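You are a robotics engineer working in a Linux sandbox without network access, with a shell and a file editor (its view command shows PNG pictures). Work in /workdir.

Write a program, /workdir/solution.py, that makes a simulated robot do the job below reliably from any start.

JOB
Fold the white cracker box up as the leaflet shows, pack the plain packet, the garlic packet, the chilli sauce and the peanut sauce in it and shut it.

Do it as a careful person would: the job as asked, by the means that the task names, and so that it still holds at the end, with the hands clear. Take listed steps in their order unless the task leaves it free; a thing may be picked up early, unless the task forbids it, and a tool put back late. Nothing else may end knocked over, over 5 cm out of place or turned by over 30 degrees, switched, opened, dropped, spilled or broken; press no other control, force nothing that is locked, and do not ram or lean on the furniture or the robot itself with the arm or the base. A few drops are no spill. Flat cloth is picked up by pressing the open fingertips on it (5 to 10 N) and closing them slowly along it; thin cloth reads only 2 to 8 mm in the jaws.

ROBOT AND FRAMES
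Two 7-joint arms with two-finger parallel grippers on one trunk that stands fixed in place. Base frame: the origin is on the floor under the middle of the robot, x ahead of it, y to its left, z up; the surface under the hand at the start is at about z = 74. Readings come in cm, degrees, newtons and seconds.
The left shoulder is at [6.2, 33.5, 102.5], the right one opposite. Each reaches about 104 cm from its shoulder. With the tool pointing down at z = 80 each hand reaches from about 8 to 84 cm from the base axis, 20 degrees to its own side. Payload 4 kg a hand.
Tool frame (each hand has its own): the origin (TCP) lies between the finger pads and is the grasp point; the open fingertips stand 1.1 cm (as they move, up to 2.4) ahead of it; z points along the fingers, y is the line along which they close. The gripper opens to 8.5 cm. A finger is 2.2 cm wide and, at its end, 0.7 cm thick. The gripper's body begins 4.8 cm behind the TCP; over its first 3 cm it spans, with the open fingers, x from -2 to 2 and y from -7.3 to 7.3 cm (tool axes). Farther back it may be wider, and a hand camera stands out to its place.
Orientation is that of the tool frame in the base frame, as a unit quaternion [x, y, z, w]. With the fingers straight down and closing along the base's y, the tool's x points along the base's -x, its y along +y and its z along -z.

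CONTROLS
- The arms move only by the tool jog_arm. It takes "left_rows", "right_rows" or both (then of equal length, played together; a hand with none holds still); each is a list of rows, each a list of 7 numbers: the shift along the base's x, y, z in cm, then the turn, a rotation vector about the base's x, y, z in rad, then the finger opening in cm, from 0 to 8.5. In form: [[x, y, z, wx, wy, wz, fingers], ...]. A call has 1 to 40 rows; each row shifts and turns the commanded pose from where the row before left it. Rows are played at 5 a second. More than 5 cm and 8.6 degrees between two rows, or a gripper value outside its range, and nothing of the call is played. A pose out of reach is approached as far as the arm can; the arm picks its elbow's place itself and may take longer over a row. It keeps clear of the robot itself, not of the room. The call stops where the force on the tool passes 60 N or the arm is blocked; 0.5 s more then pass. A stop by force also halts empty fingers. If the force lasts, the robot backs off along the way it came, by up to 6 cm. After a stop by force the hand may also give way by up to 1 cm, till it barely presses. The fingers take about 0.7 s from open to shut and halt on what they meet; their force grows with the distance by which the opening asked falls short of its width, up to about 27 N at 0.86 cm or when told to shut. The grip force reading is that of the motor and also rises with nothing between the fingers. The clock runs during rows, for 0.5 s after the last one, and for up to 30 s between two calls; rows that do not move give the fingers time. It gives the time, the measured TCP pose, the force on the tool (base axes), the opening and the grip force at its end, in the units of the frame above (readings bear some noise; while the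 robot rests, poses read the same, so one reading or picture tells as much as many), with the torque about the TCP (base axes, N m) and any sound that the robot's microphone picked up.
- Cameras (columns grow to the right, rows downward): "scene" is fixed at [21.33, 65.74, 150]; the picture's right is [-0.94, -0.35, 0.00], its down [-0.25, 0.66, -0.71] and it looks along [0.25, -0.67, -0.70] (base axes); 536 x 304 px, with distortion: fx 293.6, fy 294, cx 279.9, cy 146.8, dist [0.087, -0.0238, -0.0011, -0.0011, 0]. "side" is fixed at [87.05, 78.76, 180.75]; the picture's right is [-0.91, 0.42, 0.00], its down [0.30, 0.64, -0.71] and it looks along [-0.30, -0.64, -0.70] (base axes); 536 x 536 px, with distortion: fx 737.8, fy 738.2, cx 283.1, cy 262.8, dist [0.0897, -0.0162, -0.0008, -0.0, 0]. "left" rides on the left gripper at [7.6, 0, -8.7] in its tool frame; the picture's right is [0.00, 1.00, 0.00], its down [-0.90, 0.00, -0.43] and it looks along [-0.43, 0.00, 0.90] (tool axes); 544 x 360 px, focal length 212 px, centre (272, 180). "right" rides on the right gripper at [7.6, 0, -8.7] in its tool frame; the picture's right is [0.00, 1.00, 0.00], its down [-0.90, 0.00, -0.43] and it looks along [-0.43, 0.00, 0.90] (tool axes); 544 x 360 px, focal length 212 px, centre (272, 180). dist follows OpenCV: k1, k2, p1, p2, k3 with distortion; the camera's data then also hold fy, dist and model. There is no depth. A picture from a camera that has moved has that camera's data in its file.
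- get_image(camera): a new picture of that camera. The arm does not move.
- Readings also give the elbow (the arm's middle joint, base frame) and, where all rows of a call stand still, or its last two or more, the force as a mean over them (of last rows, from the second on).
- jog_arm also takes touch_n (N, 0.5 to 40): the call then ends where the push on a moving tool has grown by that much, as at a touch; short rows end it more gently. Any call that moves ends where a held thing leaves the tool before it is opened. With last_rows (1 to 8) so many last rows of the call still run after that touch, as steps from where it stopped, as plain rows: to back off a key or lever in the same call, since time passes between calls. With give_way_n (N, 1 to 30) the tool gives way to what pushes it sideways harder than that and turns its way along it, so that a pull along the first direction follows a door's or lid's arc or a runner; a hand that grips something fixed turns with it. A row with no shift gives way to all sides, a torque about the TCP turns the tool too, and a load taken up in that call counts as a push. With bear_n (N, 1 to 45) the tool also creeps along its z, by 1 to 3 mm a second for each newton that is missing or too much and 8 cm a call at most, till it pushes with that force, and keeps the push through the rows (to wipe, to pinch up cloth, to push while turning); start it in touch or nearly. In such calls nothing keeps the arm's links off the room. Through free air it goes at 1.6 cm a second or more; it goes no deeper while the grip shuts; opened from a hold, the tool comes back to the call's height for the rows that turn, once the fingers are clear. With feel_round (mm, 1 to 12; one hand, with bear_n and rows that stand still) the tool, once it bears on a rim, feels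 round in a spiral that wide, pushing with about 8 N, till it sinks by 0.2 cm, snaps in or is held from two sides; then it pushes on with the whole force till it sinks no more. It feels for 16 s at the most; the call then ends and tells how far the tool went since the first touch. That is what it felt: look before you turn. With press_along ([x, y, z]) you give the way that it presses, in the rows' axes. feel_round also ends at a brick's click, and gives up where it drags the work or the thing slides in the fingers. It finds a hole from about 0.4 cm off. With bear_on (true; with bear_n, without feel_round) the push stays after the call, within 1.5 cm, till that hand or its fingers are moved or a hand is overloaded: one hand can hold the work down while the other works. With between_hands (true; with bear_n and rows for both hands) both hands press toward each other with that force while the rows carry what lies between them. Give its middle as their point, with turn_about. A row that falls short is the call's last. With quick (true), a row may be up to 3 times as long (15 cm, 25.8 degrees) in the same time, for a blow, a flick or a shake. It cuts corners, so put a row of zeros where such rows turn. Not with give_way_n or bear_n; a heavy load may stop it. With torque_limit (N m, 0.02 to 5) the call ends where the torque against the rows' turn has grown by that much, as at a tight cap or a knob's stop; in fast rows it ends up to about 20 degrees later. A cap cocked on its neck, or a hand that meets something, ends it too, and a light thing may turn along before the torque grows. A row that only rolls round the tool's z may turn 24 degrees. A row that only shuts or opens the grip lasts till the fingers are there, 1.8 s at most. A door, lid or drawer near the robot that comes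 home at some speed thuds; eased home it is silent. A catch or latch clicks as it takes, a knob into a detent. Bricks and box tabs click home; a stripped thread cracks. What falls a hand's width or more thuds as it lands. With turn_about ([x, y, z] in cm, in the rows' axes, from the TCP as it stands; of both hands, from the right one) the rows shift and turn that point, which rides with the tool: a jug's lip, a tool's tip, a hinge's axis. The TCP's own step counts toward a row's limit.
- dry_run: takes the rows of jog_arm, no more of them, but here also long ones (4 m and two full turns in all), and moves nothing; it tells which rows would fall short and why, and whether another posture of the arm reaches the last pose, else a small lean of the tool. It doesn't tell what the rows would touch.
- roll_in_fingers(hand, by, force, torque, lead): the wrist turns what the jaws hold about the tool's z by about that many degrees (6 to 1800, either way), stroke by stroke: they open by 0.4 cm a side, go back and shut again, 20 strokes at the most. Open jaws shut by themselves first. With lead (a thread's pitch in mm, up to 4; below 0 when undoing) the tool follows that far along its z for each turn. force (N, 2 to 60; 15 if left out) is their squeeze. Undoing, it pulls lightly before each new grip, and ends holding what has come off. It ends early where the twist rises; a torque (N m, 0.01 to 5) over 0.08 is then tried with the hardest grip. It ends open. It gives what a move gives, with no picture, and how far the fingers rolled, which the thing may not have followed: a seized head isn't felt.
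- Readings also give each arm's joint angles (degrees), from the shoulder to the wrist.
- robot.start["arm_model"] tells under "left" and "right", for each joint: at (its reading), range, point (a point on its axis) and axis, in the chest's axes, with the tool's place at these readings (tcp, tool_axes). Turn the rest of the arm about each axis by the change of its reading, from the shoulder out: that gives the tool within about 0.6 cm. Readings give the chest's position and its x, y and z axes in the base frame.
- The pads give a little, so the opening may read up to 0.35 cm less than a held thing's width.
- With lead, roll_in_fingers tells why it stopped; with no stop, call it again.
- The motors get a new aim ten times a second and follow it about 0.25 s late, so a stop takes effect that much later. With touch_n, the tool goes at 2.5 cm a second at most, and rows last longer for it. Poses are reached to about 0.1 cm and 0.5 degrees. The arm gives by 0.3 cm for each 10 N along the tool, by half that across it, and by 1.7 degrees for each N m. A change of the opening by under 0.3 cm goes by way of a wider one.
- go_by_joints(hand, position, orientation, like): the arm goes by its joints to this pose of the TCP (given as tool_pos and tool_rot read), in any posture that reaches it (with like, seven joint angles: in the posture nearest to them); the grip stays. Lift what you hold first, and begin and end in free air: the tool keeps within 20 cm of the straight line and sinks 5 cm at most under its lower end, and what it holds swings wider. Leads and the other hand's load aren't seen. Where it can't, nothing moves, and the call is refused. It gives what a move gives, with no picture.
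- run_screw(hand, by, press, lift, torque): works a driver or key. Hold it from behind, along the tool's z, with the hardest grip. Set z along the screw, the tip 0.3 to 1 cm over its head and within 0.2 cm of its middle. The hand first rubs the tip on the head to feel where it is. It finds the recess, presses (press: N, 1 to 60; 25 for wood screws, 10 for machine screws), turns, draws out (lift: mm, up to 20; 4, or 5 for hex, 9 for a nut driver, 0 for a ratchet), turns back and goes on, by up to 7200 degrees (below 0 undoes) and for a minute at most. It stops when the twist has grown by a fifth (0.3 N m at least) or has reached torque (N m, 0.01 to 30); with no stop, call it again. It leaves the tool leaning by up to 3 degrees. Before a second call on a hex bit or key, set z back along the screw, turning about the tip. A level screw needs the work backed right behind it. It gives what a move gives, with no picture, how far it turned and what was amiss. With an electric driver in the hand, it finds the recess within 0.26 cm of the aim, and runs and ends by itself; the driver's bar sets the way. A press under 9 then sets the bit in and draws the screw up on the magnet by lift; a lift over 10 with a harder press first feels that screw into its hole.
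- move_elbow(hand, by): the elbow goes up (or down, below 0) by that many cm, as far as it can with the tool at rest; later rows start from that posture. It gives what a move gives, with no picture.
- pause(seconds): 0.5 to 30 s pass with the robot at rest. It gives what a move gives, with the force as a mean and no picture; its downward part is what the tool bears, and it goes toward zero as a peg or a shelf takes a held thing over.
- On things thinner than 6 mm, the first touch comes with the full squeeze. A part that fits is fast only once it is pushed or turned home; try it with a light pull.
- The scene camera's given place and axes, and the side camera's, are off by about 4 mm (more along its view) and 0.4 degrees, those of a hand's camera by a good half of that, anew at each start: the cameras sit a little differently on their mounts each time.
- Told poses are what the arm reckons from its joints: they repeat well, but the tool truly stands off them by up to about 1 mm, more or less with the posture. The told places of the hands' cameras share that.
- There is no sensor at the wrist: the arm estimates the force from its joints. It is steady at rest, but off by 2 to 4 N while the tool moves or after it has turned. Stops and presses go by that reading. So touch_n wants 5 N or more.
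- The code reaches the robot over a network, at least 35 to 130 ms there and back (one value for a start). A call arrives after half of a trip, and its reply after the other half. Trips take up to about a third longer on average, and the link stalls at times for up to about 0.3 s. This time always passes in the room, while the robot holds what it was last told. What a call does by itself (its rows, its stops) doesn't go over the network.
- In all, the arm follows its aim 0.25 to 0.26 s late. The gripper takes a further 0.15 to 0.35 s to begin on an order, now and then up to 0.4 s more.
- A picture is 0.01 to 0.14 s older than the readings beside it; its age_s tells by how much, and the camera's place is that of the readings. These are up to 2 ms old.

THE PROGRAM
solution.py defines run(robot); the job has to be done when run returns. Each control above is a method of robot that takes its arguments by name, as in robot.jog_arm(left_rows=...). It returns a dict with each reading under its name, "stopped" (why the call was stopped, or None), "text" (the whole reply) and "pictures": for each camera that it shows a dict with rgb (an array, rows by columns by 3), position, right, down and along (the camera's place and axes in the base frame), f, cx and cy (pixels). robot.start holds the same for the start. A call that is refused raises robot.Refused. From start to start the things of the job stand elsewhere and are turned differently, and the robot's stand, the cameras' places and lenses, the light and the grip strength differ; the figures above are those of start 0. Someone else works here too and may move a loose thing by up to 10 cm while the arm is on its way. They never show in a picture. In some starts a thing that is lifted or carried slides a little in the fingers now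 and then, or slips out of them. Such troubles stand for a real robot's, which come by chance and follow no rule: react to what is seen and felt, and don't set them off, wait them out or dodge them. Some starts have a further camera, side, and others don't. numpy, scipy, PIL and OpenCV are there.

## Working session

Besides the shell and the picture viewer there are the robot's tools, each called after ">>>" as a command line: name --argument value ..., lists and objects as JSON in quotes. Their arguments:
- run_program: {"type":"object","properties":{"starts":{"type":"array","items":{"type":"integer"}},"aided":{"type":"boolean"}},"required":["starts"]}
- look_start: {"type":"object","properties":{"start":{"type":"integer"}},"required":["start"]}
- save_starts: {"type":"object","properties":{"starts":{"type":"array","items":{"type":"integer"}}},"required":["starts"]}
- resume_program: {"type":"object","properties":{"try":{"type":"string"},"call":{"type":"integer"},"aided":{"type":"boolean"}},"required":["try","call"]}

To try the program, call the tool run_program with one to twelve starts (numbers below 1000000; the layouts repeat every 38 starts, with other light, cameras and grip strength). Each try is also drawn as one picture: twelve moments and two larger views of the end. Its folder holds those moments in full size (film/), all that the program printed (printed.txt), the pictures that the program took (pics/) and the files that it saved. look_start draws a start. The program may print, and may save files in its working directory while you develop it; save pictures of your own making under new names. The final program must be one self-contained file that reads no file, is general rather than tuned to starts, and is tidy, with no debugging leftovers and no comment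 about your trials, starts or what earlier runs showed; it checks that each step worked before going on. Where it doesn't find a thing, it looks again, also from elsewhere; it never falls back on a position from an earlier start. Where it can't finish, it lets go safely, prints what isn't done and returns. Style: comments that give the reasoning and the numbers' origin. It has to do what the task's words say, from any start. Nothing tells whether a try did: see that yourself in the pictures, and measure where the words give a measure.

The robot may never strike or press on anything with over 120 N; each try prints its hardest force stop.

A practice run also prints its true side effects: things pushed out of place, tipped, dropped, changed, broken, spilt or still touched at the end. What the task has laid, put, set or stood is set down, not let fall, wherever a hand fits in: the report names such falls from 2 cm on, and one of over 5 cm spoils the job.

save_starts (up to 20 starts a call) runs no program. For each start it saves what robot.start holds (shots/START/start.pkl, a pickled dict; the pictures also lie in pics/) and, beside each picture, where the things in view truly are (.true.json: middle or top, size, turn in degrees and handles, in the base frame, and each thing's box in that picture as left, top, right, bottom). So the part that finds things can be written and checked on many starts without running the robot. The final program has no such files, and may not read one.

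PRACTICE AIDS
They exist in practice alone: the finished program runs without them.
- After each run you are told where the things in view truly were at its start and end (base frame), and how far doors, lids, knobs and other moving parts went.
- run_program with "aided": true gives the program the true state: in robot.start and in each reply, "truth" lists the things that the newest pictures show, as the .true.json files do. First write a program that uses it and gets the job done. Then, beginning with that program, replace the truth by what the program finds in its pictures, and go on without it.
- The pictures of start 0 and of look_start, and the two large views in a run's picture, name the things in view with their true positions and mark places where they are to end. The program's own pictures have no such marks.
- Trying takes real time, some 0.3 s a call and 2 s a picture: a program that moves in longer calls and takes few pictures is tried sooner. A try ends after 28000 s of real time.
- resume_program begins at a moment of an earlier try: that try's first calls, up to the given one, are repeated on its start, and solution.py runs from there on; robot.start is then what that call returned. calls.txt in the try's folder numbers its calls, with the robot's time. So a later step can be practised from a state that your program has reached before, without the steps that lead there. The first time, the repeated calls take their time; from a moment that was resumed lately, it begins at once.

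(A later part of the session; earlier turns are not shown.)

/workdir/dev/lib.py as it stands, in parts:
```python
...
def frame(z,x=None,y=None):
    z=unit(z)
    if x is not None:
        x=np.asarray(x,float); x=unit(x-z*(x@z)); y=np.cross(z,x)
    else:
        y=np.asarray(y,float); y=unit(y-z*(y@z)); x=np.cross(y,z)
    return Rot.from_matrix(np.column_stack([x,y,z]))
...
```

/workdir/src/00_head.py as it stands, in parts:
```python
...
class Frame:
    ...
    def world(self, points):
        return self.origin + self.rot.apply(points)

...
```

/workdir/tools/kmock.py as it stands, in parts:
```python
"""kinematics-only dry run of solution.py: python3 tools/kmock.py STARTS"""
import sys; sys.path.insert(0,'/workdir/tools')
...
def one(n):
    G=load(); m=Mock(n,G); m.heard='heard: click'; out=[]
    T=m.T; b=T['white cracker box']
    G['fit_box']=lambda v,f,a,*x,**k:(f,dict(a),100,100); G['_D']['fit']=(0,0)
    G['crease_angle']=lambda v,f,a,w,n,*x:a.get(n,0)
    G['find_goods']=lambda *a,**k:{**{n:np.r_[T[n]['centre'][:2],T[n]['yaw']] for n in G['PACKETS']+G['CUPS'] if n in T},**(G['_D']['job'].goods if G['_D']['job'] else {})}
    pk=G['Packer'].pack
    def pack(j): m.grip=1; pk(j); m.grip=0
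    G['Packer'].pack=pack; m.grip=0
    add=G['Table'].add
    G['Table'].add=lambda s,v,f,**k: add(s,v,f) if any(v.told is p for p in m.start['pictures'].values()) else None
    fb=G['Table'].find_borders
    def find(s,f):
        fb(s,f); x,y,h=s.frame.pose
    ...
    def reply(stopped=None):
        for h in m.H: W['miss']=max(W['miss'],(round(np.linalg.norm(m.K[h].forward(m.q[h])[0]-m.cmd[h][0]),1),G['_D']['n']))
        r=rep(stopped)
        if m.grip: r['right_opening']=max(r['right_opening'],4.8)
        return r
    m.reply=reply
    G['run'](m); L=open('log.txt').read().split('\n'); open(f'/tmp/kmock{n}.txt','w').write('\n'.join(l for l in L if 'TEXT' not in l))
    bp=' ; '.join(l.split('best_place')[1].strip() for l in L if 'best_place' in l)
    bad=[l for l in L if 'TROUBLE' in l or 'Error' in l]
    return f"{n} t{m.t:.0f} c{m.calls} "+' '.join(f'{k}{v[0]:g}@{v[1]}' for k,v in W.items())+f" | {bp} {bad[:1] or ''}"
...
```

```bash
cd /workdir && sed -n 10,22p src/50_fold.py && cat src/60_pack.py src/90_run.py && cat dv/dbg.py dv/all.py dv/zz.py build
```

```text
class Folder(Bench):
    """Whatever is to stand up is first folded far over, and then left to spring back."""

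    def lift_edge(self, hand, crease, outward, length, rot, force, to=42, step=3.0):
        """Raise a flat panel: a fingertip pushes on its edge, so that it stands up like a strut."""
        arms, start = self.arms, crease + outward * (length + FINGER_HALF + 0.7)
        arms.jog(hand, self.at(start + UP * 9, rot), self.at(start + UP * 0.6, rot))
        arms.jog(hand, self.at(start - UP * 0.05, rot), step=0.4)
        self.press(hand, force + self.attempt, -outward, still=5)
        foot = self.tip(hand) - outward * length
        arc = [foot + length * (outward * c + UP * s)
               for c, s in map(cs, np.arange(step, to + 0.1, step))]


# ---------------------------------------------------------------------------------------
# Packing.
# ---------------------------------------------------------------------------------------

# Two rows, with a finger's room between them, and clear of where wings and flap come down.
SLOTS = {PLAIN: (-2.8, 3.8), GARLIC: (-2.8, -2.6), CHILLI: (5.2, 3.5), PEANUT: (5.2, -2.7)}
GRIP_HEIGHT = 1.4   # of the fingertips above a thing's foot
GRIP_OPENING = 7.0
WORLD = Frame(0, 0, 0)


def hand_balls(opening):
    """Balls (x, y, z, radius) that cover the hand, in tool axes from between the fingertips."""
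    balls = [(7.6, 0, -11.5, 3), (0, 0, -16, 4.8), (0, 0, -24, 4.8), (0, 0, -32, 6)]
    for s in (-1, 1):
        balls.append((0, s * 2.6, -10.5, 3.8))
        balls += [(x, s * (opening / 2 + out), z, radius) for x in (-0.5, 0.5)
                  for out, z, radius in ((0.3, -0.5, 0.6), (0.3, -1.7, 0.6), (0.7, -3, 1), (1.2, -5.5, 1.6))]
    return np.array(balls)


def grip_rot(heading, pitch=0.0, roll=0.0):
    return turn(UP, heading) * turn(EX, roll) * turn(EY, pitch) * upright(EX)


class Packer(Folder):
    def within(self, pose):
        x, y, _ = self.frame.local((*pose[:2], 0))
        return abs(x) < SIDE_X and abs(y) < BACK_Y

    def inside(self, name):
        return self.within(self.goods[name])

    def foot(self, name):
        return vec(*self.goods[name][:2], CARD * self.inside(name))

    def in_slot(self, name):
        """Whether a thing lies in the box, close enough to its slot to hinder nothing."""
        if name not in self.goods:
            return False
        corners = self.frame.local(outline(name, self.goods[name]))
        off = self.frame.local((*self.goods[name][:2], 0))[:2] - SLOTS[name]
        return (np.abs(off).max() < 0.9 and np.abs(corners[:, 0]).max() < 8.35
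                and -6.3 < corners[:, 1].min() and corners[:, 1].max() < 7.2)

    def plan_grip(self, name):
        """(orientation for the grasp, orientation for setting down in the box's frame).

        A lean about the closing line is kept till the thing is set down. A sideways lean is not:
        the pads tilt the thing to themselves.
        """
        arms, foot = self.arms, self.foot(name)
        point = WORLD.world(foot + UP * GRIP_HEIGHT)
        near = [rim_points(card_faces(self.frame, self.angles))[1]]
        for other in set(self.goods) - {name}:
            corners = outline(other, self.goods[other]) + UP * (GOODS_HEIGHT - 0.5)
            near += [np.linspace(a, b, 10) for a, b in zip(corners, np.roll(corners, 1, 0))]
        near, balls, room = np.concatenate(near), hand_balls(GRIP_OPENING), self.table.room(least=11)
        near = near[np.argsort(np.linalg.norm(near - point, axis=1))[:300]]
        headings = self.goods[name][2] + vec(0, 180) if name in PACKETS else range(0, 360, 15)
        options = []
        for heading in headings:
            for pitch in (0, -10, 10, -20, 20):
                for roll in (0, -8, 8, -16, 16):
                    rot = grip_rot(heading, pitch, roll)
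                    centres = point + rot.apply(balls[:, :3])
                    gaps = np.array([
                        np.linalg.norm(centres[:, None] - near, axis=2).min(1) - 0.4,
                        self.table.frame.local(centres)[:, 1] - 1.5,
                        # The leaflet leans back, and so leaves more room higher up.
                        room(centres) + 0.5 * (centres[:, 2] - TABLE_Z)]) - balls[:, 3]
                    stretch = arms.chain['right'].stretch(Pose(point, rot))
                    options.append((8 * (np.minimum(gaps, 0) ** 2).sum() + (pitch / 16) ** 2
                                    + (roll / 9) ** 2 + max(0, stretch - 69) ** 2, heading, pitch, roll))
        best, least = None, np.inf
        for cost, heading, pitch, roll in sorted(options)[:40]:
            if cost >= least:
                break
            rot = grip_rot(heading, pitch, roll)
            for way in (0, 180):
                twist = abs(wrap(self.frame.yaw + way - heading))
                if twist < 140:
                    down = grip_rot(way, pitch)
                    total = cost + twist / 90 + arms.posture(
                        'right', self.at(foot + UP * GRIP_HEIGHT, rot, frame=WORLD),
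                        [self.at((*SLOTS[name], 2), down)])[0]
                    if total < least:
                        best, least = (rot, down), total
        if best is None:
            raise Trouble(f'the {name} is out of reach')
        return best

    def notice(self, view, name):
        """Update where the goods round one of them are; tell whether that one was seen."""
        base = self.foot(name)[2]
        found = find_goods(view, self.table.colour['right'], self.goods[name], 14, base)
        for other, pose in found.items():
            if other == name or not self.inside(other):
                self.goods[other] = pose
        return name in found

    def pick(self, name):
        """Grasp a thing, with a last look from just above; gives the orientation to set it down."""
        arms = self.arms
        rot, down = self.plan_grip(name)
        planned, grasp = self.goods[name], self.at(self.foot(name) + UP * GRIP_HEIGHT, rot, frame=WORLD)
        self.station('right', self.foot(name) + UP * 17, rot, 8.5, frame=WORLD,
                     then=[grasp, self.at((*SLOTS[name], 2), down)])
        for height in (8, GRIP_HEIGHT):
            if not self.notice(arms.view('right'), name):
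                del self.goods[name]
                raise Trouble(f'the {name} is not where it was')
            twist = wrap(self.goods[name][2] - planned[2], 180)
            if np.linalg.norm((self.goods[name] - planned)[:2]) > 2.5 or abs(twist) > 12:
                raise Trouble(f'the {name} has been moved')
            aligned = turn(UP, twist) * rot
            point = self.foot(name) + UP * GRIP_HEIGHT
            above = point - aligned.apply(UP) * (height - GRIP_HEIGHT)
            if height > GRIP_HEIGHT:
                arms.jog('right', self.at(above, aligned, 8.5, frame=WORLD))
        arms.jog('right', self.at(point - aligned.apply(UP) * 4.5, aligned, GRIP_OPENING, frame=WORLD), still=2)
        width = 2 * (PACKET_HALF[1] if name in PACKETS else CUP_RADIUS)
        grasp = self.at(point, aligned, width, frame=WORLD)
        if arms.jog('right', grasp.moved(opening=GRIP_OPENING), step=0.5, touch_n=10):
            raise Trouble(f'a finger met something beside the {name}')
        arms.jog('right', grasp.moved(opening=width - 0.9), still=5)
        if abs(arms.pose('right').opening - width) > 0.65:
            raise Trouble(f'the {name} is not between the fingers')
        arms.carrying = True
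        return down

    def carry(self, name, down):
        """Bring the thing over its slot, no higher than it takes to pass the goods and the walls."""
        arms, start = self.arms, self.arms.aim['right']
        end = self.at((*SLOTS[name], CARD + GRIP_HEIGHT), down, arms.pose('right').opening)
        spin, path = (end.rot * start.rot.inv()).as_rotvec(), []
        for share in np.linspace(0, 1, 14):
            position = start.position + share * (end.position - start.position)
            beside = np.linalg.norm(np.maximum(np.abs(self.frame.local(position)[:2]) - (10, 8.5), 0))
            rot = Rot.from_rotvec(spin * np.clip((share - 0.25) / 0.6, 0, 1)) * start.rot
            path.append(Pose(position + UP * np.interp(beside, (7, 10), (6.4, 4.6)), rot, start.opening))
        arms.jog('right', *path, step=2.5, swing=6)
        return end.moved(opening=start.opening)

    def set_down(self, name, end):
        arms = self.arms
        if not arms.holds('right'):
            raise Trouble(f'the {name} has slipped out')
        width = arms.pose('right').opening
        arms.jog('right', end, step=0.5, touch_n=6)
        if arms.pose('right').position[2] > end.position[2] + 1.5:
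            # It has met a wall or a neighbour: see whether the box is still where it was.
            arms.jog('right', end.moved(UP * 7))
            self.fit(arms.view('right'))
            end = self.carry(name, self.frame.rot.inv() * end.rot)
            arms.jog('right', end, step=0.5, touch_n=8)
        arms.carrying = False
        arms.jog('right', arms.aim['right'].moved(opening=width + 0.9), still=4)
        self.leave('right', self.frame.rot.inv().apply(end.rot.apply(DOWN)) * 7)

    def inspect(self, *awaited):
        """See which goods lie in the box, from up to three places, as lids glare from some."""
        missing = {*awaited, *filter(self.inside, self.goods)}
        camera = np.sign(self.frame.rot.inv().apply(self.arms.aim['right'].rot.apply(EX))[0]) * EX
        for place in (vec(0, -1, 21), vec(0, 3, 19) - 7 * camera, vec(0, -6, 23) + 2 * camera):
            self.station('right', place, upright(camera), 8.5)
            view = self.look('right')
            found = find_goods(view, self.table.colour['right'], self.frame.origin, 10, CARD)
            found = {name: pose for name, pose in found.items() if self.within(pose)}
            self.goods.update(found)
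            missing -= set(found)
            if not missing:
                break
        for name in missing:
            self.goods.pop(name, None)

    def pack(self, name):
        if self.attempt:
            self.inspect(*{name} - set(self.goods))
        if name not in self.goods:
            self.seek([name])
        if name not in self.goods:
            raise Trouble(f'the {name} is not to be seen')
        if not self.in_slot(name):
            down = self.pick(name)
            del self.goods[name]
            self.set_down(name, self.carry(name, down))
            self.inspect(name)
        if not self.in_slot(name):
            raise Trouble(f'the {name} does not lie in its place')

    def check_goods(self):
        """The last look into the box has shown all four; one that was pushed is put back."""
        for name in SLOTS:
            if not self.in_slot(name):
                self.pack(name)


def steps(job):
    """(what it does, the method, its arguments), in the order of the leaflet and the job."""
    return [('find the blank', job.survey),
            ('fold the near side up', job.fold_side, NEAR),
            ('slide the blank within reach', job.place_for_walls),
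            ('fold the far side up', job.fold_side, FAR),
            *((f'fold the {word} {end} ear in', job.fold_ear, end, s)
              for end in ('back', 'front') for word, s in (('near', NEAR), ('far', FAR))),
            ('raise the front wall', job.raise_front),
            ('roll the front wall over and lock it', job.lock_front),
            ('slide the box clear of the racks', job.place_for_lid),
            ('fold the far wing up', job.fold_wing, FAR),
            ('fold the near wing up', job.fold_wing, NEAR),
            ('fold the flap up', job.fold_flap),
            ('raise the back wall and the lid', job.raise_lid),
            *((f'pack the {name}', job.pack, name) for name in SLOTS),
            ('check the goods', job.check_goods),
            ('shut the lid', job.shut)]


def perform(job, todo):
    """Each step checks itself; one that fails is begun anew from a fresh look."""
    for index, (what, method, *arguments) in enumerate(todo):
        for job.attempt in range(ATTEMPTS):
            try:
                method(*arguments)
                break
            except Trouble as trouble:
                print(f'Could not {what}: {trouble}.')
                job.back_off()
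        else:
            print('Not done:', '; '.join(step[0] for step in todo[index:]) + '.')
            return
    print('The box is folded, packed and shut.')


def run(robot):
    job = Packer(robot)
    perform(job, steps(job))
import re as _re, pickle as _pk, builtins as _bi, time as _time
np.set_printoptions(precision=2, suppress=True, linewidth=200)
_LOG=open('log.txt','w')
def print(*a): _LOG.write(' '.join(map(str,a))+'\n'); _LOG.flush()
SHORT={'left side':'LS','right side':'RS','left front ear':'LFE','right front ear':'RFE','left back ear':'LBE','right back ear':'RBE','front wall':'FW','wall top':'WT','inner wall':'IW','back wall':'BW','lid':'LID','left lid wing':'LW','right lid wing':'RW','lid flap':'FL'}
MINE={('side',-1):'LS',('side',1):'RS',('front ear',-1):'LFE',('front ear',1):'RFE',('back ear',-1):'LBE',('back ear',1):'RBE','front':'FW','top':'WT','inner':'IW','back':'BW','lid':'LID',('wing',-1):'LW',('wing',1):'RW','flap':'FL'}
_D=dict(T={},new={},seen={},n=0,job=None,depth=0)
_call=Arms.call
def _take(r):
    if r.get('truth'):
        tr=r['truth']; tr=tr['things'] if isinstance(tr,dict) else tr
        _D['new']={t['name'].replace('white cracker box ',''):t for t in tr}; _D['T'].update(_D['new'])
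def _dcall(self,name,**a):
    try: r=_call(self,name,**a)
    except Trouble as e: print('  REFUSED',name,str(e)[:250]); raise
    _D['n']+=1
    for l in r.get('text','').split('\n'):
        if l and not _re.match(r'(left|right)_|chest|time|(left|right) joints allow|taken|stops so far',l): print('  TEXT',_D['n'],l[:110],*[_f(self.force(h),0) for h in HANDS if 'stop' in l])
    _take(r)
    if name=='get_image':
        c=a['camera']; p=r['pictures'][c]; j=_D['job']
        _pk.dump(dict(cam=c,pic=p,truth=_D['new'],T=_D['T'],opening=self.state.get(c+'_opening'),mount=self.mount.get(c),joints={h:self.state[h+'_joint angles'] for h in HANDS},frame=j and j.frame and j.frame.pose,angles=j and j.angles,springy=j and j.springy),open('v%03d_%s.pkl'%(_D['n'],c),'wb'))
    return r
Arms.call=_dcall
def _truepose(T=None):
    T=T or _D['new']; b=T.get('white cracker box')
    if not b: return None
    p={k:np.array(v['pivot'][:2]) for k,v in T.items() if 'pivot' in v}; yaw=b['yaw']
    for a,c,o in(('left side','right side',0),('front wall','back wall',90)):
        if a in p and c in p: d=p[c]-p[a]; yaw=np.clip(np.degrees(np.arctan2(d[1],d[0]))-o,b['yaw']-.5,b['yaw']+.5); break
    return vec(*b['centre'][:2],yaw)
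def _changes():
    t=_D['new']; out=[]
    for k,v in SHORT.items():
        if k in t and abs(t[k]['now']-_D['seen'].get(k,0))>2.5: _D['seen'][k]=t[k]['now']; out.append(f"{v}={t[k]['now']:.0f}")
    return ' '.join(out)
_f=lambda v,n=1:','.join(f'{x:.{n}f}' for x in v)
def _err(j):
    p=_truepose()
    return '' if p is None or j.frame is None else 'e(%s)'%_f(j.frame.pose-p)
def _trace(cls,name,show):
    old=getattr(cls,name)
    def new(self,*a,**k):
        _D['job']=self
        try: r=old(self,*a,**k)
        except Trouble as e: raise
        s=show(self,r,*a,**k)
        if s is not None: print(f"{_D['n']} {name}",s,_changes())
        return r
    setattr(cls,name,new)
_fit=fit_box
def fit_box(*a,**k): r=_fit(*a,**k); _D['fit']=r[2:]; return r
def _hand(j,h): return f"{h[0]}({_f(j.tip(h))}) F({_f(j.frame.rot.inv().apply(j.arms.force(h)),0)})"
_trace(Bench,'look',lambda j,r,h,*c: f"{h[0]} {_err(j)} {_D['fit'][0]}/{_D['fit'][1]} "+' '.join(f"{MINE[n]}~{j.angles[n]:.0f}" for n in c))
_trace(Bench,'survey',lambda j,r: f"t={j.arms.state['time']:.0f} {_f(j.frame.pose)} {_err(j)} table {_f(j.table.frame.pose)} goods {len(j.goods)}")
_trace(Bench,'best_place',lambda j,r,*a: f"{_f(j.frame.pose,0)} -> {_f(r.pose,0)}")
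_trace(Bench,'pin',lambda j,r,h,*a: _hand(j,h))
for _n in 'lift_edge fold_over roll_front seat_front'.split(): _trace(Folder,_n,lambda j,r,*a,**k:_err(j))
def _save(j,tag):
    _pk.dump(dict(frame=j.frame.pose,angles=j.angles,springy=j.springy,holding=j.holding,goods=j.goods,wall=0,table=dict(vars(j.table),frame=j.table.frame.pose),mount=j.arms.mount,aim={h:(p.position,p.rot.as_quat(),p.opening) for h,p in j.arms.aim.items()},model=j.arms.robot.start['arm_model'],n=_D['n']),open(f's_{tag}.pkl','wb'))
def _load(cls,robot,path):
    S=_pk.load(open('/workdir/runs/'+path,'rb')); robot.start['arm_model']=S['model']; j=cls(robot); _D['job']=j; _D['n']=S['n']
    j.frame=Frame(*S['frame']); j.angles=S['angles']; j.springy=S['springy']; j.holding=S['holding']; vars(j.table).update(S['table']); j.arms.mount=S['mount']; j.arms.wall=j.table.frame=Frame(*j.table.frame); j.goods=S['goods']
    j.arms.aim={h:Pose(p,Rot.from_quat(q),g) for h,(p,q,g) in S['aim'].items()}; return j
def _arms(robot): _take(robot.start)
def _gerr(j,n):
    t=_D['new'].get(n)
    if not t or n not in j.goods: return f'{n[:2]}?'
    g=j.goods[n]; tp=_truepose(_D['T']); L=Frame(*tp).local(np.array(t['centre']))
    return f"{n[:2]} err({_f(g[:2]-t['centre'][:2])}"+(f",{wrap(g[2]-t['yaw'],180):.0f}" if n in PACKETS else '')+f") true in box({_f(L)}"+(f",{wrap(t['yaw']-tp[2],180):.0f}" if n in PACKETS else '')+")"
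_trace(Packer,'notice',lambda j,r,v,n: f"{r} {_gerr(j,n)}")
_trace(Packer,'plan_grip',lambda j,r,n: f"{n} z({_f(r[0].apply(UP),2)}) cam({_f(r[0].apply(EX),1)}) down({_f(r[1].apply(EX),1)})")
_trace(Packer,'pick',lambda j,r,n: f"g={j.arms.pose('right').opening:.2f} {j.arms.state['right_grip_force']:.0f}N")
_trace(Packer,'carry',lambda j,r,n,d: f"g={j.arms.pose('right').opening:.2f} {_gerr(j,n)[-28:]}")
_trace(Packer,'set_down',lambda j,r,n,d: f"{_err(j)}")

_steps=steps
def steps(j):
    _D['job']=j
    def wrapped(i,m):
        def f(*a):
            try: m(*a)
            except Trouble: print(_D['n'],'FAIL',i,_err(j),_changes()); raise
            print(f"{_D['n']} == {i} {m.__name__ if m.__name__!='new' else 'survey'} t={j.arms.state['time']:.0f}",_err(j),_changes()); _save(j,i)
        return f
    return [(w,wrapped(i,m),*a) for i,(w,m,*a) in enumerate(_steps(j))]
def _resume(robot,run,i,upto=99):
    j=_load(Packer,robot,f'{run}/s_{i}.pkl'); return j,steps(j)[i+1:upto+1]
_run0=run
def run(robot):
    _run0(robot); j=_D['job']; j.arms.wait(20); print('wait',_D['new'].get('lid',{}).get('now'))
_run=run
def run(robot):
    import traceback
    try: _arms(robot); _run(robot)
    except Trouble as e: print('GAVE UP',str(e)[:100])
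    except Exception: print('CRASH',traceback.format_exc()[-900:])
#!/bin/bash
cd /workdir; if [ $# = 0 ]; then cat src/*.py > solution.py; else cat src/*.py dv/dbg.py "${@/#/dv/}" dv/zz.py > solution.py; fi; python3 -m py_compile solution.py
```

```bash
cd /workdir && cat src/20_vision.py src/24_table.py src/26_goods.py
```

```text
# ---------------------------------------------------------------------------------------
# Seeing. Ratios of the colour channels do not change in shadow: log(R/B) is about 0.6
# higher on the wooden table than on the white card, whatever the light's cast.
# ---------------------------------------------------------------------------------------

# Where the open or shut fingers can be in a hand camera's picture (columns, rows).
OWN_FINGERS = np.array([[(0, 360), (0, 275), (120, 250), (160, 200), (200, 205), (195, 300),
                         (349, 300), (344, 205), (384, 200), (424, 250), (544, 275), (544, 360)],
                        [(0, 360), (0, 330), (130, 285), (215, 250), (245, 205), (260, 205),
                         (284, 205), (299, 205), (329, 250), (414, 285), (544, 330), (544, 360)]])
BLEED = 0.5         # pixels by which bright card seems to reach beyond its edge
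MAP_STEP = 0.5      # cell size of the views from above
MAP_X, MAP_Y = np.meshgrid(np.arange(10, 110, MAP_STEP), np.arange(-70, 100, MAP_STEP),
                           indexing='ij')
MAP = np.dstack([MAP_X, MAP_Y, np.full_like(MAP_X, TABLE_Z)])


class View:
    """A picture with its camera. `mount` corrects a hand camera's told place."""

    def __init__(self, camera, picture, opening=0.0, mount=None):
        self.camera, self.told = camera, picture
        self.hand = hand = camera if camera in HANDS else None
        self.mount = np.zeros(6) if mount is None else mount
        self.axes = np.array([picture['right'], picture['down'], picture['along']], float)
        self.focal = vec(picture['f'], picture.get('fy') or picture['f'])
        self.centre = vec(picture['cx'], picture['cy'])
        log = np.log(cv2.GaussianBlur(picture['rgb'].astype(np.float32), (0, 0), 0.7) + 4)
        # Channels: warmth, redness (green against the mean of red and blue), brightness.
        self.colour = np.dstack([log[..., 0] - log[..., 2],
                                 (log[..., 0] + log[..., 2]) / 2 - log[..., 1], log.mean(2)])
        if hand:
            own = np.zeros(log.shape[:2], np.uint8)
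            cv2.fillPoly(own, list(OWN_FINGERS[slice(1, 2) if opening < 1 else slice(0, 1)]), 1)
            if 1 <= opening < 8:
                own[200:] = 1
            self.colour[own > 0] = np.nan

    def place(self, mount=None):
        mount = self.mount if mount is None else mount
        return (self.told['position'] + mount[:3] @ self.axes,
                Rot.from_rotvec(np.radians(mount[3:])).as_matrix() @ self.axes)

    def project(self, points, mount=None):
        eye, axes = self.place(mount)
        local = (points - eye) @ axes.T
        depth = np.where(local[..., 2] > 1, local[..., 2], np.nan)
        x, y = local[..., 0] / depth, local[..., 1] / depth
        if self.told.get('dist') is not None:
            k1, k2, p1, p2, k3 = self.told['dist']
            r = x * x + y * y
            r = np.where(r < 2.2, r, np.nan)    # farther out the lens formula folds back
            gain = 1 + k1 * r + k2 * r ** 2 + k3 * r ** 3
            x, y = (x * gain + 2 * p1 * x * y + p2 * (r + 2 * x * x),
                    y * gain + p1 * (r + 2 * y * y) + 2 * p2 * x * y)
        return np.stack([x, y], -1) * self.focal + self.centre

    def rays(self, pixels):
        """The directions in which a hand camera sees the pixels."""
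        flat = (pixels - self.centre) / self.focal
        return np.concatenate([flat, np.ones_like(flat[..., :1])], -1) @ self.place()[1]

    def sample(self, pixels):
        """Colours at a two-dimensional array of pixels; NaN where nothing is seen."""
        at = np.nan_to_num(pixels - 0.25, nan=-9).astype(np.float32)
        return cv2.remap(self.colour, at[..., 0], at[..., 1], cv2.INTER_LINEAR,
                         borderValue=(np.nan,) * 3)

    def at(self, points):
        return self.sample(self.project(points))


def paint(polygons):
    """Mask on the map's grid of polygons given in the base frame."""
    mask = np.zeros(MAP_X.shape, np.uint8)
    for polygon in polygons:
        cells = (polygon[:, :2] - MAP[0, 0, :2]) / MAP_STEP
        cv2.fillConvexPoly(mask, np.round(cells[:, ::-1] * 16).astype(np.int32), 1, shift=4)
    return mask


def footprint(frame, angles):
    return paint(faces[1] for faces in card_faces(frame, angles).values())


def behind(eye, points, height=TABLE_Z):
    """Where the rays from the eye through the points meet a level plane."""
    return eye + (points - eye) * ((height - eye[2]) / (points - eye)[..., 2])[..., None]


def grown(mask, by):
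    size = 2 * int(round(by / MAP_STEP)) + 1
    return cv2.dilate(mask, cv2.getStructuringElement(cv2.MORPH_ELLIPSE, (size, size)))


def search_box(view, frame, angles, turns):
    """Rough pose of the box anywhere in a view, and how well it matches (0 to 1).

    Tries the headings `turns` off that of `frame`, with the outline that the box shows there.
    """
    warmth = view.at(MAP + UP * CARD)[::2, ::2, 0]
    known = np.isfinite(warmth)
    if known.sum() < 500:
        return frame, 0.0
    low, high = np.percentile(warmth[known], (12, 85))
    pale = np.nan_to_num(np.clip(2.5 * ((low + high) / 2 - warmth) / (high - low), -1, 1))
    reach, best = 37, (frame, 0.0)  # the blank with its border lies within 37 of the origin
    pale = np.pad(pale.astype(np.float32), reach)
    middle, eye = np.array(MAP_X.shape) // 4, view.place()[0]
    shift = MAP[2 * middle[0], 2 * middle[1]] - frame.origin
    for yaw in frame.yaw + turns:
        faces = card_faces(Frame(*frame.origin[:2], yaw), angles)
        inside = paint(behind(eye, both[1], TABLE_Z + CARD) + shift for both in faces.values())
        border = grown(inside, 2.5) - inside
        # Card inside and wood all round weigh the same, so a white wall scores nothing.
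        pattern = cv2.blur(inside / inside.sum() - border / border.sum(), (2, 2))[::2, ::2] * 2
        pattern = pattern[middle[0] - reach:middle[0] + reach + 1,
                          middle[1] - reach:middle[1] + reach + 1]
        score = cv2.matchTemplate(pale, pattern.astype(np.float32), cv2.TM_CCORR)
        i, j = np.unravel_index(score.argmax(), score.shape)
        if score[i, j] > best[1]:
            best = Frame(*MAP[2 * i, 2 * j, :2], wrap(yaw)), float(score[i, j])
    return best


def silhouette(view, faces):
    mask = np.zeros(view.colour.shape[:2], np.uint8)
    for both in faces.values():
        corners = view.project(both.reshape(-1, 3))
        if np.isfinite(corners).all():
            hull = cv2.convexHull(np.round(corners.clip(-5000, 5000) * 16).astype(np.int32))
            cv2.fillConvexPoly(mask, hull, 1, shift=4)
    return mask


def crease_angle(view, frame, angles, wood, name, tried=range(0, 131, 4)):
    """The angle of one crease at which the box covers most card and least wood in a view.

    Pale pixels count as card only where the map `wood` says that wood lies behind them.
    """
    eye, rays = view.place()[0], view.rays(np.indices(view.colour.shape[1::-1]).T)
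    cells = (behind(eye, eye + rays)[..., :2] - MAP[0, 0, :2]).astype(np.float32) / MAP_STEP
    backed = cv2.remap(wood.astype(np.uint8), cells[..., 1], cells[..., 0], cv2.INTER_NEAREST)
    warmth, light = view.colour[..., 0], view.colour[..., 2]
    inside = silhouette(view, card_faces(frame, angles)) > 0
    card, bright = np.nanmedian(warmth[inside]), np.nanpercentile(light[inside], 75)
    pale = np.nan_to_num(np.clip((card + 0.3 - warmth) / 0.15, -1, 1))
    other_hand = light < bright - 1.3
    pale[(pale > 0) & (other_hand | (backed == 0))] = 0
    tried = np.array(tried, float)
    score = np.array([pale[silhouette(view, card_faces(frame, {**angles, name: t})) > 0].sum()
                      for t in tried])
    # Of angles that look alike, the expected one is taken.
    return tried[(score - 0.5 * np.abs(tried - angles.get(name, 0))).argmax()]


def _rim_samples():
    """Points about 0.7 apart on every panel's outline, as weights of its corners."""
    weights = {}
    for name, (_, _, _, outline) in PANELS.items():
        corners, eye = np.array(outline), np.eye(len(outline))
        at, along = [], []
        for a in range(len(corners)):
            b = (a + 1) % len(corners)
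            count = int(np.linalg.norm(corners[b] - corners[a]) / 0.7)
            for t in (np.arange(count) + 1) / (count + 1):
                at.append(eye[a] * (1 - t) + eye[b] * t)
                along.append((eye[b] - eye[a]) / np.linalg.norm(corners[b] - corners[a]))
        weights[name] = np.array(at), np.array(along)
    return weights


RIM = _rim_samples()
RIM_PANEL = [name for name, (at, _) in RIM.items() for _ in at]


def _on_crease(name):
    """Which rim samples of a panel lie on its own crease or on that of a panel hanging on it."""
    points = RIM[name][0] @ np.array(PANELS[name][3])
    creases = [(crease, outward) for other, (parent, crease, outward, _) in PANELS.items()
               if name in (other, parent) and crease is not None]
    return np.any([np.abs((points - crease[:2]) @ outward[:2]) < 0.1 for crease, outward in creases]
                  + [np.zeros(len(points), bool)], axis=0)


RIM_CUT = ~np.concatenate([_on_crease(name) for name in PANELS])


def rim_points(faces):
    return np.concatenate([RIM[name][0] @ both for name, both in faces.items()], axis=1)


def behind_card(eye, points, faces):
    """Which of the rays from the eye through the points meet the card."""
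    rays, hit = points - eye, np.zeros(len(points), bool)
    for both in faces.values():
        for face in both:
            sides = rays @ np.cross(face - eye, np.roll(face, -1, 0) - eye).T
            hit |= (sides > 0).all(1) | (sides < 0).all(1)
    return hit


def skyline(view, faces):
    """The rim samples that bound the box in a view: index, face, pixel, outward normal."""
    eye, _ = view.place()
    points = rim_points(faces)
    along = np.concatenate([RIM[name][1] @ both[0] for name, both in faces.items()])
    middles = np.array([faces[name].mean((0, 1)) for name in RIM_PANEL])
    out = np.cross(points[0] - eye, along)
    out *= (np.sign(((points[0] - middles) * out).sum(1)) / np.linalg.norm(out, axis=1))[:, None]
    thick = (points[1] - points[0]) / CARD
    outer = ((thick * out).sum(1) > 0).astype(int)
    # A cut edge is as brown as the wood, so where it is in sight the white ends before it.
    across = points[0] - middles
    across -= along * (across * along).sum(1)[:, None]
    across -= thick * (across * thick).sum(1)[:, None]
    brown = RIM_CUT & (((eye - points[0]) * across).sum(1) > 0)
    face, index = np.where(brown, 1 - outer, outer), np.arange(len(outer))
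    strips = view.project(points.mean(0)[brown])
    points, outmost = points[face, index], points[outer, index]
    pixels = view.project(points)
    tangent = view.project(points + along * 0.1) - pixels
    normal = tangent[:, ::-1] * (1, -1) / np.linalg.norm(tangent, axis=1)[:, None]
    normal *= np.sign(((view.project(points + out * 0.1) - pixels) * normal).sum(1))[:, None]
    keep = np.isfinite(normal).all(1)
    keep &= brown | ~(np.linalg.norm(pixels[:, None] - strips, axis=2) < 4).any(1)
    for beyond in (0.08, 0.6):
        keep &= ~behind_card(eye, outmost + out * beyond, faces)
    return index[keep], face[keep], pixels[keep], normal[keep]


def card_edges(view, faces, reach):
    """Where card gives way to wood within `reach` pixels of the expected skyline."""
    index, face, pixels, normal = skyline(view, faces)
    if not len(index):
        return index, face, pixels, normal, np.zeros(0, bool), np.zeros(0, bool)
    steps = np.arange(-reach - 3, reach + 3.1, 0.5)
    colour = view.sample(pixels[:, None] + steps[:, None] * normal[:, None])
    warmth, light = colour[..., 0], colour[..., 2]
    count = len(steps) - 12

    def band(values, start):
        return sum(values[:, start + k:start + k + count] for k in range(6)) / 6
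    rise = band(warmth, 7) - band(warmth, 0)
    seen = np.isfinite(rise[:, count // 2])
    # The other hand is as colourless as card, but much darker than the wood beside it.
    rise = np.where(band(light, 0) > band(light, 7) - 0.45, np.nan_to_num(rise), 0)
    best = np.clip((rise - 0.004 * np.abs(steps[6:-6])).argmax(1), 1, count - 2)
    rows = np.arange(len(best))
    before, peak, after = (rise[rows, best + k] for k in (-1, 0, 1))
    found = (peak > 0.2) & (peak >= before) & (peak >= after)
    offset = steps[best + 6] + 0.25 * (before - after) / np.minimum(before - 2 * peak + after, -1e-6)
    return index, face, pixels + offset[:, None] * normal, normal, found, seen


def fit_box(views, frame, angles, loose=(), calibrate=False, reaches=(12, 6, 3, 3)):
    """Fit the box's outline to views of one moment.

    `loose` names crease angles to measure as well; with `calibrate` the mounts of the hand
    cameras are corrected in place. Gives frame, angles and the numbers of rim samples that
    were matched and that were in view.
    """
    loose, angles = list(loose), dict(angles)
    mounts = {v.hand: v.mount for v in views if v.hand} if calibrate else {}
    start = np.r_[frame.pose, BLEED, [angles.get(n, 0.0) for n in loose], *mounts.values()]
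    prior = np.r_[start[:4 + len(loose)], np.zeros(6 * len(mounts))]
    # Spreads: pose, bleed (pixels), angles, and mounts as the job gives them (0.25, 0.25).
    spread = np.r_[3, 3, 8, 0.3, [8] * len(loose), [0.25] * 6 * len(mounts)]

    def unpack(p):
        angles.update(zip(loose, p[4:]))
        return (card_faces(Frame(*p[:3]), angles),
                dict(zip(mounts, p[4 + len(loose):].reshape(-1, 6))))

    def misses(p):
        faces, trial = unpack(p)
        points = rim_points(faces)
        return [((view.project(points[face, index], trial.get(view.hand)) - pixels) * normal)
                .sum(1) + p[3] for view, (index, face, pixels, normal, _, _) in zip(views, edges)]

    def residuals(p):
        # Stray edges count less and less. Neighbouring samples share most of their error, so
        # each is given no more weight than that of a reading good to 3 pixels.
        miss = np.concatenate([np.nan_to_num(m[e[4]]) for m, e in zip(misses(p), edges)])
        soft = reach / 5
        return np.r_[np.sign(miss) * soft * np.sqrt(np.log1p((miss / soft) ** 2)) / 3,
                     (p - prior) / spread]

    p = start
    for reach in reaches:
        edges = [card_edges(view, unpack(p)[0], reach) for view in views]
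        p = least_squares(residuals, p, x_scale=spread, max_nfev=12).x
        for hand, mount in unpack(p)[1].items():
            mounts[hand][:] = mount
    matched = sum((e[4] & (np.abs(m) < 1.5)).sum() for m, e in zip(misses(p), edges))
    return Frame(*p[:3]), angles, matched, sum(e[5].sum() for e in edges)


class Table:
    """What the views have shown of the table: free wood, its near edge and its right end."""

    def __init__(self):
        self.colour = {}    # camera: the wood's colour, taken from a ring round the blank
        self.free, self.card, self.clutter = np.zeros((3, *MAP_X.shape), bool)
        self.frame = None   # at the corner where the near edge meets the wall, x along the wall
        self.likeness = []

    def add(self, view, frame, over_racks=False):
        seen, card = view.at(MAP), footprint(frame, {})
        known = np.isfinite(seen[..., 0])
        ring = seen[(grown(card, 5) > grown(card, 1.5)) & known]
        if len(ring) > (400 if view.camera in self.colour else 100):
            self.colour[view.camera] = np.median(ring, 0)
        self.card = grown(card, 1) > 0
        if view.camera in self.colour:
            off = cv2.blur(np.nan_to_num(seen - self.colour[view.camera]), (3, 3))
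            known = (grown(1 - known.astype(np.uint8), 0.5) | grown(card, 1)) == 0
            # Shadows are warmer and darker. The floor is as warm as the table, but redder.
            wood = (np.abs(off - (0.1, 0, -0.2)) < (0.3, 0.04, 0.9)).all(2)
            self.free |= known & wood
            # Beyond the lid stand racks of thin posts, between which every cell shows wood in
            # some view. There one view from close above is enough to count a cell as taken.
            if over_racks:
                beyond = self.frame.local(MAP)[..., 1] > self.frame.local(frame.world(EY * 24))[1]
                self.clutter = known & ~wood & beyond
            likeness = np.exp(-((off / (0.25, 0.04, 0.8)) ** 2).sum(2))
            self.likeness.append(np.where(known, likeness, np.nan))

    def find_borders(self, frame):
        """The two square lines at which the views agree best that the wood ends."""
        slopes = np.nansum([np.gradient(v) for v in self.likeness], axis=0)
        cells = MAP[..., :2] - frame.origin[:2]
        close = np.linalg.norm(cells, axis=2) < 70
        cells, slopes = cells[close], slopes[:, close].T

        def border(normal, near, far, weight=1.0):
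            bins = np.arange(-far, -near, MAP_STEP)
            rise = np.histogram(cells @ normal, bins, weights=slopes @ normal * weight)[0]
            rise = np.convolve(rise, (1, 2, 3, 3, 3, 2, 1), 'same') / 3
            return rise.max(), bins[rise.argmax()] + MAP_STEP / 2
        best = 0
        for heading in frame.yaw + np.arange(-40, 41):
            inward, leftward = vec(*cs(heading)), vec(*cs(heading + 90))
            first, edge = border(inward, 6, 32)
            second, end = border(leftward, 25, 65, cells @ inward > edge)
            if first + second > best:
                best = first + second
                self.frame = Frame(*(frame.origin[:2] + edge * inward + end * leftward), heading)

    def top(self):
        return self.frame.local(MAP)[..., 0] > 1.5

    def wood(self):
        return (self.free | self.card) & self.top()

    def room(self, outlines=(), least=2.0):
        """A function that gives the distance of points from whatever stands on the table
        and is at least so wide."""
        top = self.top()

        def without_specks(mask, size):
            return cv2.morphologyEx(mask.astype(np.uint8), cv2.MORPH_OPEN, np.ones((size, size)))
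        # The racks' wooden feet reach about 3 beyond their posts.
        taken = without_specks(top & ~self.free, int(least / MAP_STEP))
        taken |= grown(without_specks(top & self.clutter, 2), 3)
        taken[self.card] = 0
        taken |= paint(outlines)
        field = (cv2.distanceTransform(1 - taken, cv2.DIST_L2, 5)
                 - cv2.distanceTransform(taken, cv2.DIST_L2, 5)) * MAP_STEP

        def room(points):
            cells = np.round((points[..., :2] - MAP[0, 0, :2]) / MAP_STEP).astype(int)
            cells = cells.clip(0, np.array(field.shape) - 1)
            return field[cells[..., 0], cells[..., 1]]
        return room


# ---------------------------------------------------------------------------------------
# The goods. Colours are (warmth, redness) less those of the wood, as read off pictures.
# ---------------------------------------------------------------------------------------

PLAIN, GARLIC, CHILLI, PEANUT = 'plain packet', 'garlic packet', 'chilli sauce', 'peanut sauce'
PACKETS, CUPS = (PLAIN, GARLIC), (CHILLI, PEANUT)
GOODS_HEIGHT = 3.4
PACKET_HALF = vec(5.0, 2.5)
CUP_RADIUS = 2.4


def packet_corners(pose, base=0.0):
    corners = [(x, y, base + z) for x in (-1, 1) for y in (-1, 1) for z in (0, GOODS_HEIGHT)]
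    return Frame(*pose).world(np.array(corners) * (*PACKET_HALF, 1))


def outline(name, pose):
    """Corners of a polygon round one of the goods on the table."""
    if name in PACKETS:
        return packet_corners(pose)[[0, 2, 6, 4]]
    return Frame(*pose).world([(*vec(*cs(a)) * CUP_RADIUS, 0) for a in range(0, 360, 30)])


def find_packet(view, wood, name, base=0.0):
    """(pose, doubt) of the yellow or the green packet; doubt is the outline's misfit in cm."""
    warmth, redness, light = np.moveaxis(np.nan_to_num(view.colour - wood), -1, 0)
    mask = (redness < -0.16) & (light > -1.8) & (warmth > 0.25 if name == PLAIN else warmth < -0.1)
    mask = cv2.morphologyEx(mask.astype(np.uint8), cv2.MORPH_OPEN, np.ones((2, 2)), anchor=(0, 0))
    mask = cv2.morphologyEx(mask, cv2.MORPH_CLOSE, np.ones((7, 7)))
    eye = view.place()[0]
    ways = np.array([cs(angle) for angle in range(0, 360, 10)]).T
    best = None, np.inf
    for contour in cv2.findContours(mask, cv2.RETR_EXTERNAL, cv2.CHAIN_APPROX_NONE)[0]:
        if cv2.contourArea(contour) < 60:
            continue
        pixels = contour[:, 0] + 0.75
        rays = view.rays(pixels)
        if rays[:, 2].max() > -0.2:
            continue
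        flat = behind(eye, eye + rays, TABLE_Z + base + 0.7 * GOODS_HEIGHT)[:, :2]
        middle, (first, second), yaw = cv2.minAreaRect(flat.astype(np.float32))
        extent = (pixels @ ways).max(0)
        scale = np.linalg.norm(eye - (*middle, TABLE_Z)) / view.focal[0]

        def misses(pose):
            corners = np.nan_to_num(view.project(packet_corners(pose, base)))
            return ((corners @ ways).max(0) - extent) * scale
        fit = least_squares(misses, (*middle, yaw + 90 * (second > first)), x_scale=(1, 1, 10),
                            loss='soft_l1', f_scale=0.2)
        doubt = np.sqrt(np.mean(fit.fun ** 2))
        if doubt < min(best[1], 1.5):
            best = vec(*fit.x[:2], wrap(fit.x[2], 180)), doubt
    return best


def find_cups(view, wood, around, span, base=0.0):
    """{name: (pose, contrast)} of the cups within `span` of a point, found by their white rims."""
    step = 0.2
    offsets = np.arange(-span, span + 0.01, step)
    grid = np.dstack(np.meshgrid(around[0] + offsets, around[1] + offsets,
                                 TABLE_Z + base + GOODS_HEIGHT, indexing='ij'))
    colour = view.at(grid) - wood
    white = (colour[..., 2] - colour[..., 0]).astype(np.float32)
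    rows, columns = np.indices(white.shape, np.float32)

    def ring(values, radius):
        return np.array([cv2.remap(values, columns + np.float32(s * radius / step),
                                   rows + np.float32(c * radius / step), cv2.INTER_LINEAR,
                                   borderValue=np.nan) for c, s in map(cs, range(0, 360, 18))])
    # On the table a rim stands out from the wood round it; in the box, from its own lid.
    rise = np.nan_to_num(ring(white, CUP_RADIUS - 0.2)
                         - ring(white, CUP_RADIUS + (-0.9 if base else 0.5)))
    # A rim must stand out nearly all round, and its lid must be red or brown.
    score = np.percentile(rise, 20, axis=0)
    lid = cv2.blur(np.nan_to_num(colour, nan=-9).astype(np.float32), (13, 13))
    score[(lid[..., 0] < -0.3) | (lid[..., 1] < -0.07)] = 0
    found = {}
    for name, right_colour in ((CHILLI, lid[..., 1] > 0.1), (PEANUT, lid[..., 1] < 0.07)):
        i, j = np.unravel_index((score * right_colour).argmax(), score.shape)
        if score[i, j] * right_colour[i, j] > 0.25:
            weight = np.clip(rise.mean(0) - 0.7 * rise[:, i, j].mean(), 0, None)
            weight *= np.hypot(rows - i, columns - j) < 4
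            middle = (grid[..., :2] * weight[..., None]).sum((0, 1)) / weight.sum()
            found[name] = vec(*middle, 0), score[i, j]
    return found


def find_goods(view, wood, around, span, base=0.0):
    """{name: pose} of the goods that a view shows whole."""
    found = {name: pose for name, (pose, _) in find_cups(view, wood, around, span, base).items()}
    for name in PACKETS:
        pose, doubt = find_packet(view, wood, name, base)
        if doubt < 0.6:
            found[name] = pose
    return found
```

```bash
cd /workdir && export OMP_NUM_THREADS=1 OPENBLAS_NUM_THREADS=1 && python3 - <<'E'
s=open('tools/kmock.py').read()
s=s.replace("""    def pack(j): m.grip=1; pk(j); m.grip=0
""","""    def pack(j,*a): m.grip=1; pk(j,*a); m.grip=0
    sd=G['Packer'].set_down; placed={}
    def set_down(j,name,end): sd(j,name,end); placed[name]=np.r_[j.frame.world((*G['SLOTS'][name],0))[:2],j.frame.yaw]
    G['Packer'].set_down=set_down
""")
s=s.replace("""**(G['_D']['job'].goods if G['_D']['job'] else {})}""","""**(G['_D']['job'].goods if G['_D']['job'] else {}),**placed}""")
s=s.replace("""bad=[l for l in L if 'TROUBLE' in l or 'Error' in l]""","""bad=[l for l in L if 'Could not' in l or 'Error' in l]""")
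s=s.replace("m.heard='heard: click'","m.heard='heard: click, click'")
open('tools/kmock.py','w').write(s)
E
./build all.py; time python3 tools/kmock.py 0 33 2>&1 | tail -20
```

```text
0 t546 c259 apart-0.6@240 wall4.3@127 lim9@238r[10,30,11,136,32,13,114] miss0@311 end-49.5@0 | 42,2,9 -> 40,1,4 ; 40,1,4 -> 42,-15,8 
33 t549 c263 apart-0.8@274 wall3.4@257 lim0@11r[74,21,75,97,-21,78,-175] miss0@315 end-49.5@0 | 64,-1,-3 -> 50,-2,0 ; 50,-2,0 -> 52,-4,4 
real	0m10.329s
user	0m18.218s
sys	0m0.312s
```

```bash
cd /workdir && grep -n "==\|Could\|FAIL" /tmp/kmock0.txt | cut -c1-70 | tr '\n' ';'; echo; sed -n '/== 14/,/== 15/p' /tmp/kmock0.txt | cut -c1-160; sed -n '/== 13/,/== 14/p' /tmp/kmock0.txt | cut -c1-160
```

```text
2:20 == 0 survey t=29  ;8:39 == 1 fold_side t=64  ;12:51 == 2 place_for_walls t=80  ;18:69 == 3 fold_side t=113  ;22:84 == 4 fold_ear t=136  ;24:90 == 5 fold_ear t=149  ;28:105 == 6 fold_ear t=178  ;30:111 == 7 fold_ear t=191  ;34:126 == 8 raise_front t=218  ;37:139 == 9 lock_front t=240  ;41:150 == 10 place_for_lid t=256  ;47:169 == 11 fold_wing t=294  ;53:190 == 12 fold_wing t=330  ;59:212 == 13 fold_flap t=367  ;63:231 == 14 raise_lid t=395  ;71:247 == 15 pack t=421  ;79:262 == 16 pack t=446  ;87:276 == 17 pack t=466  ;95:290 == 18 pack t=486  ;96:290 == 19 check_goods t=486  ;99:311 == 20 shut t=526  ;
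231 == 14 raise_lid t=395  
231 plan_grip plain packet z(0.06,-0.21,-0.98) cam(-0.8,0.5,-0.2) down(-1.0,0.0,-0.2) 
235 notice True pl? 
237 notice True pl? 
240 pick g=4.80 0N 
241 carry g=4.80 pl? 
244 set_down  
247 look r  0/0  
247 == 15 pack t=421  
212 == 13 fold_flap t=367  
219 look r  0/0  
221 look l  0/0  
231 look l  0/0 BW~42 
231 == 14 raise_lid t=395  
```

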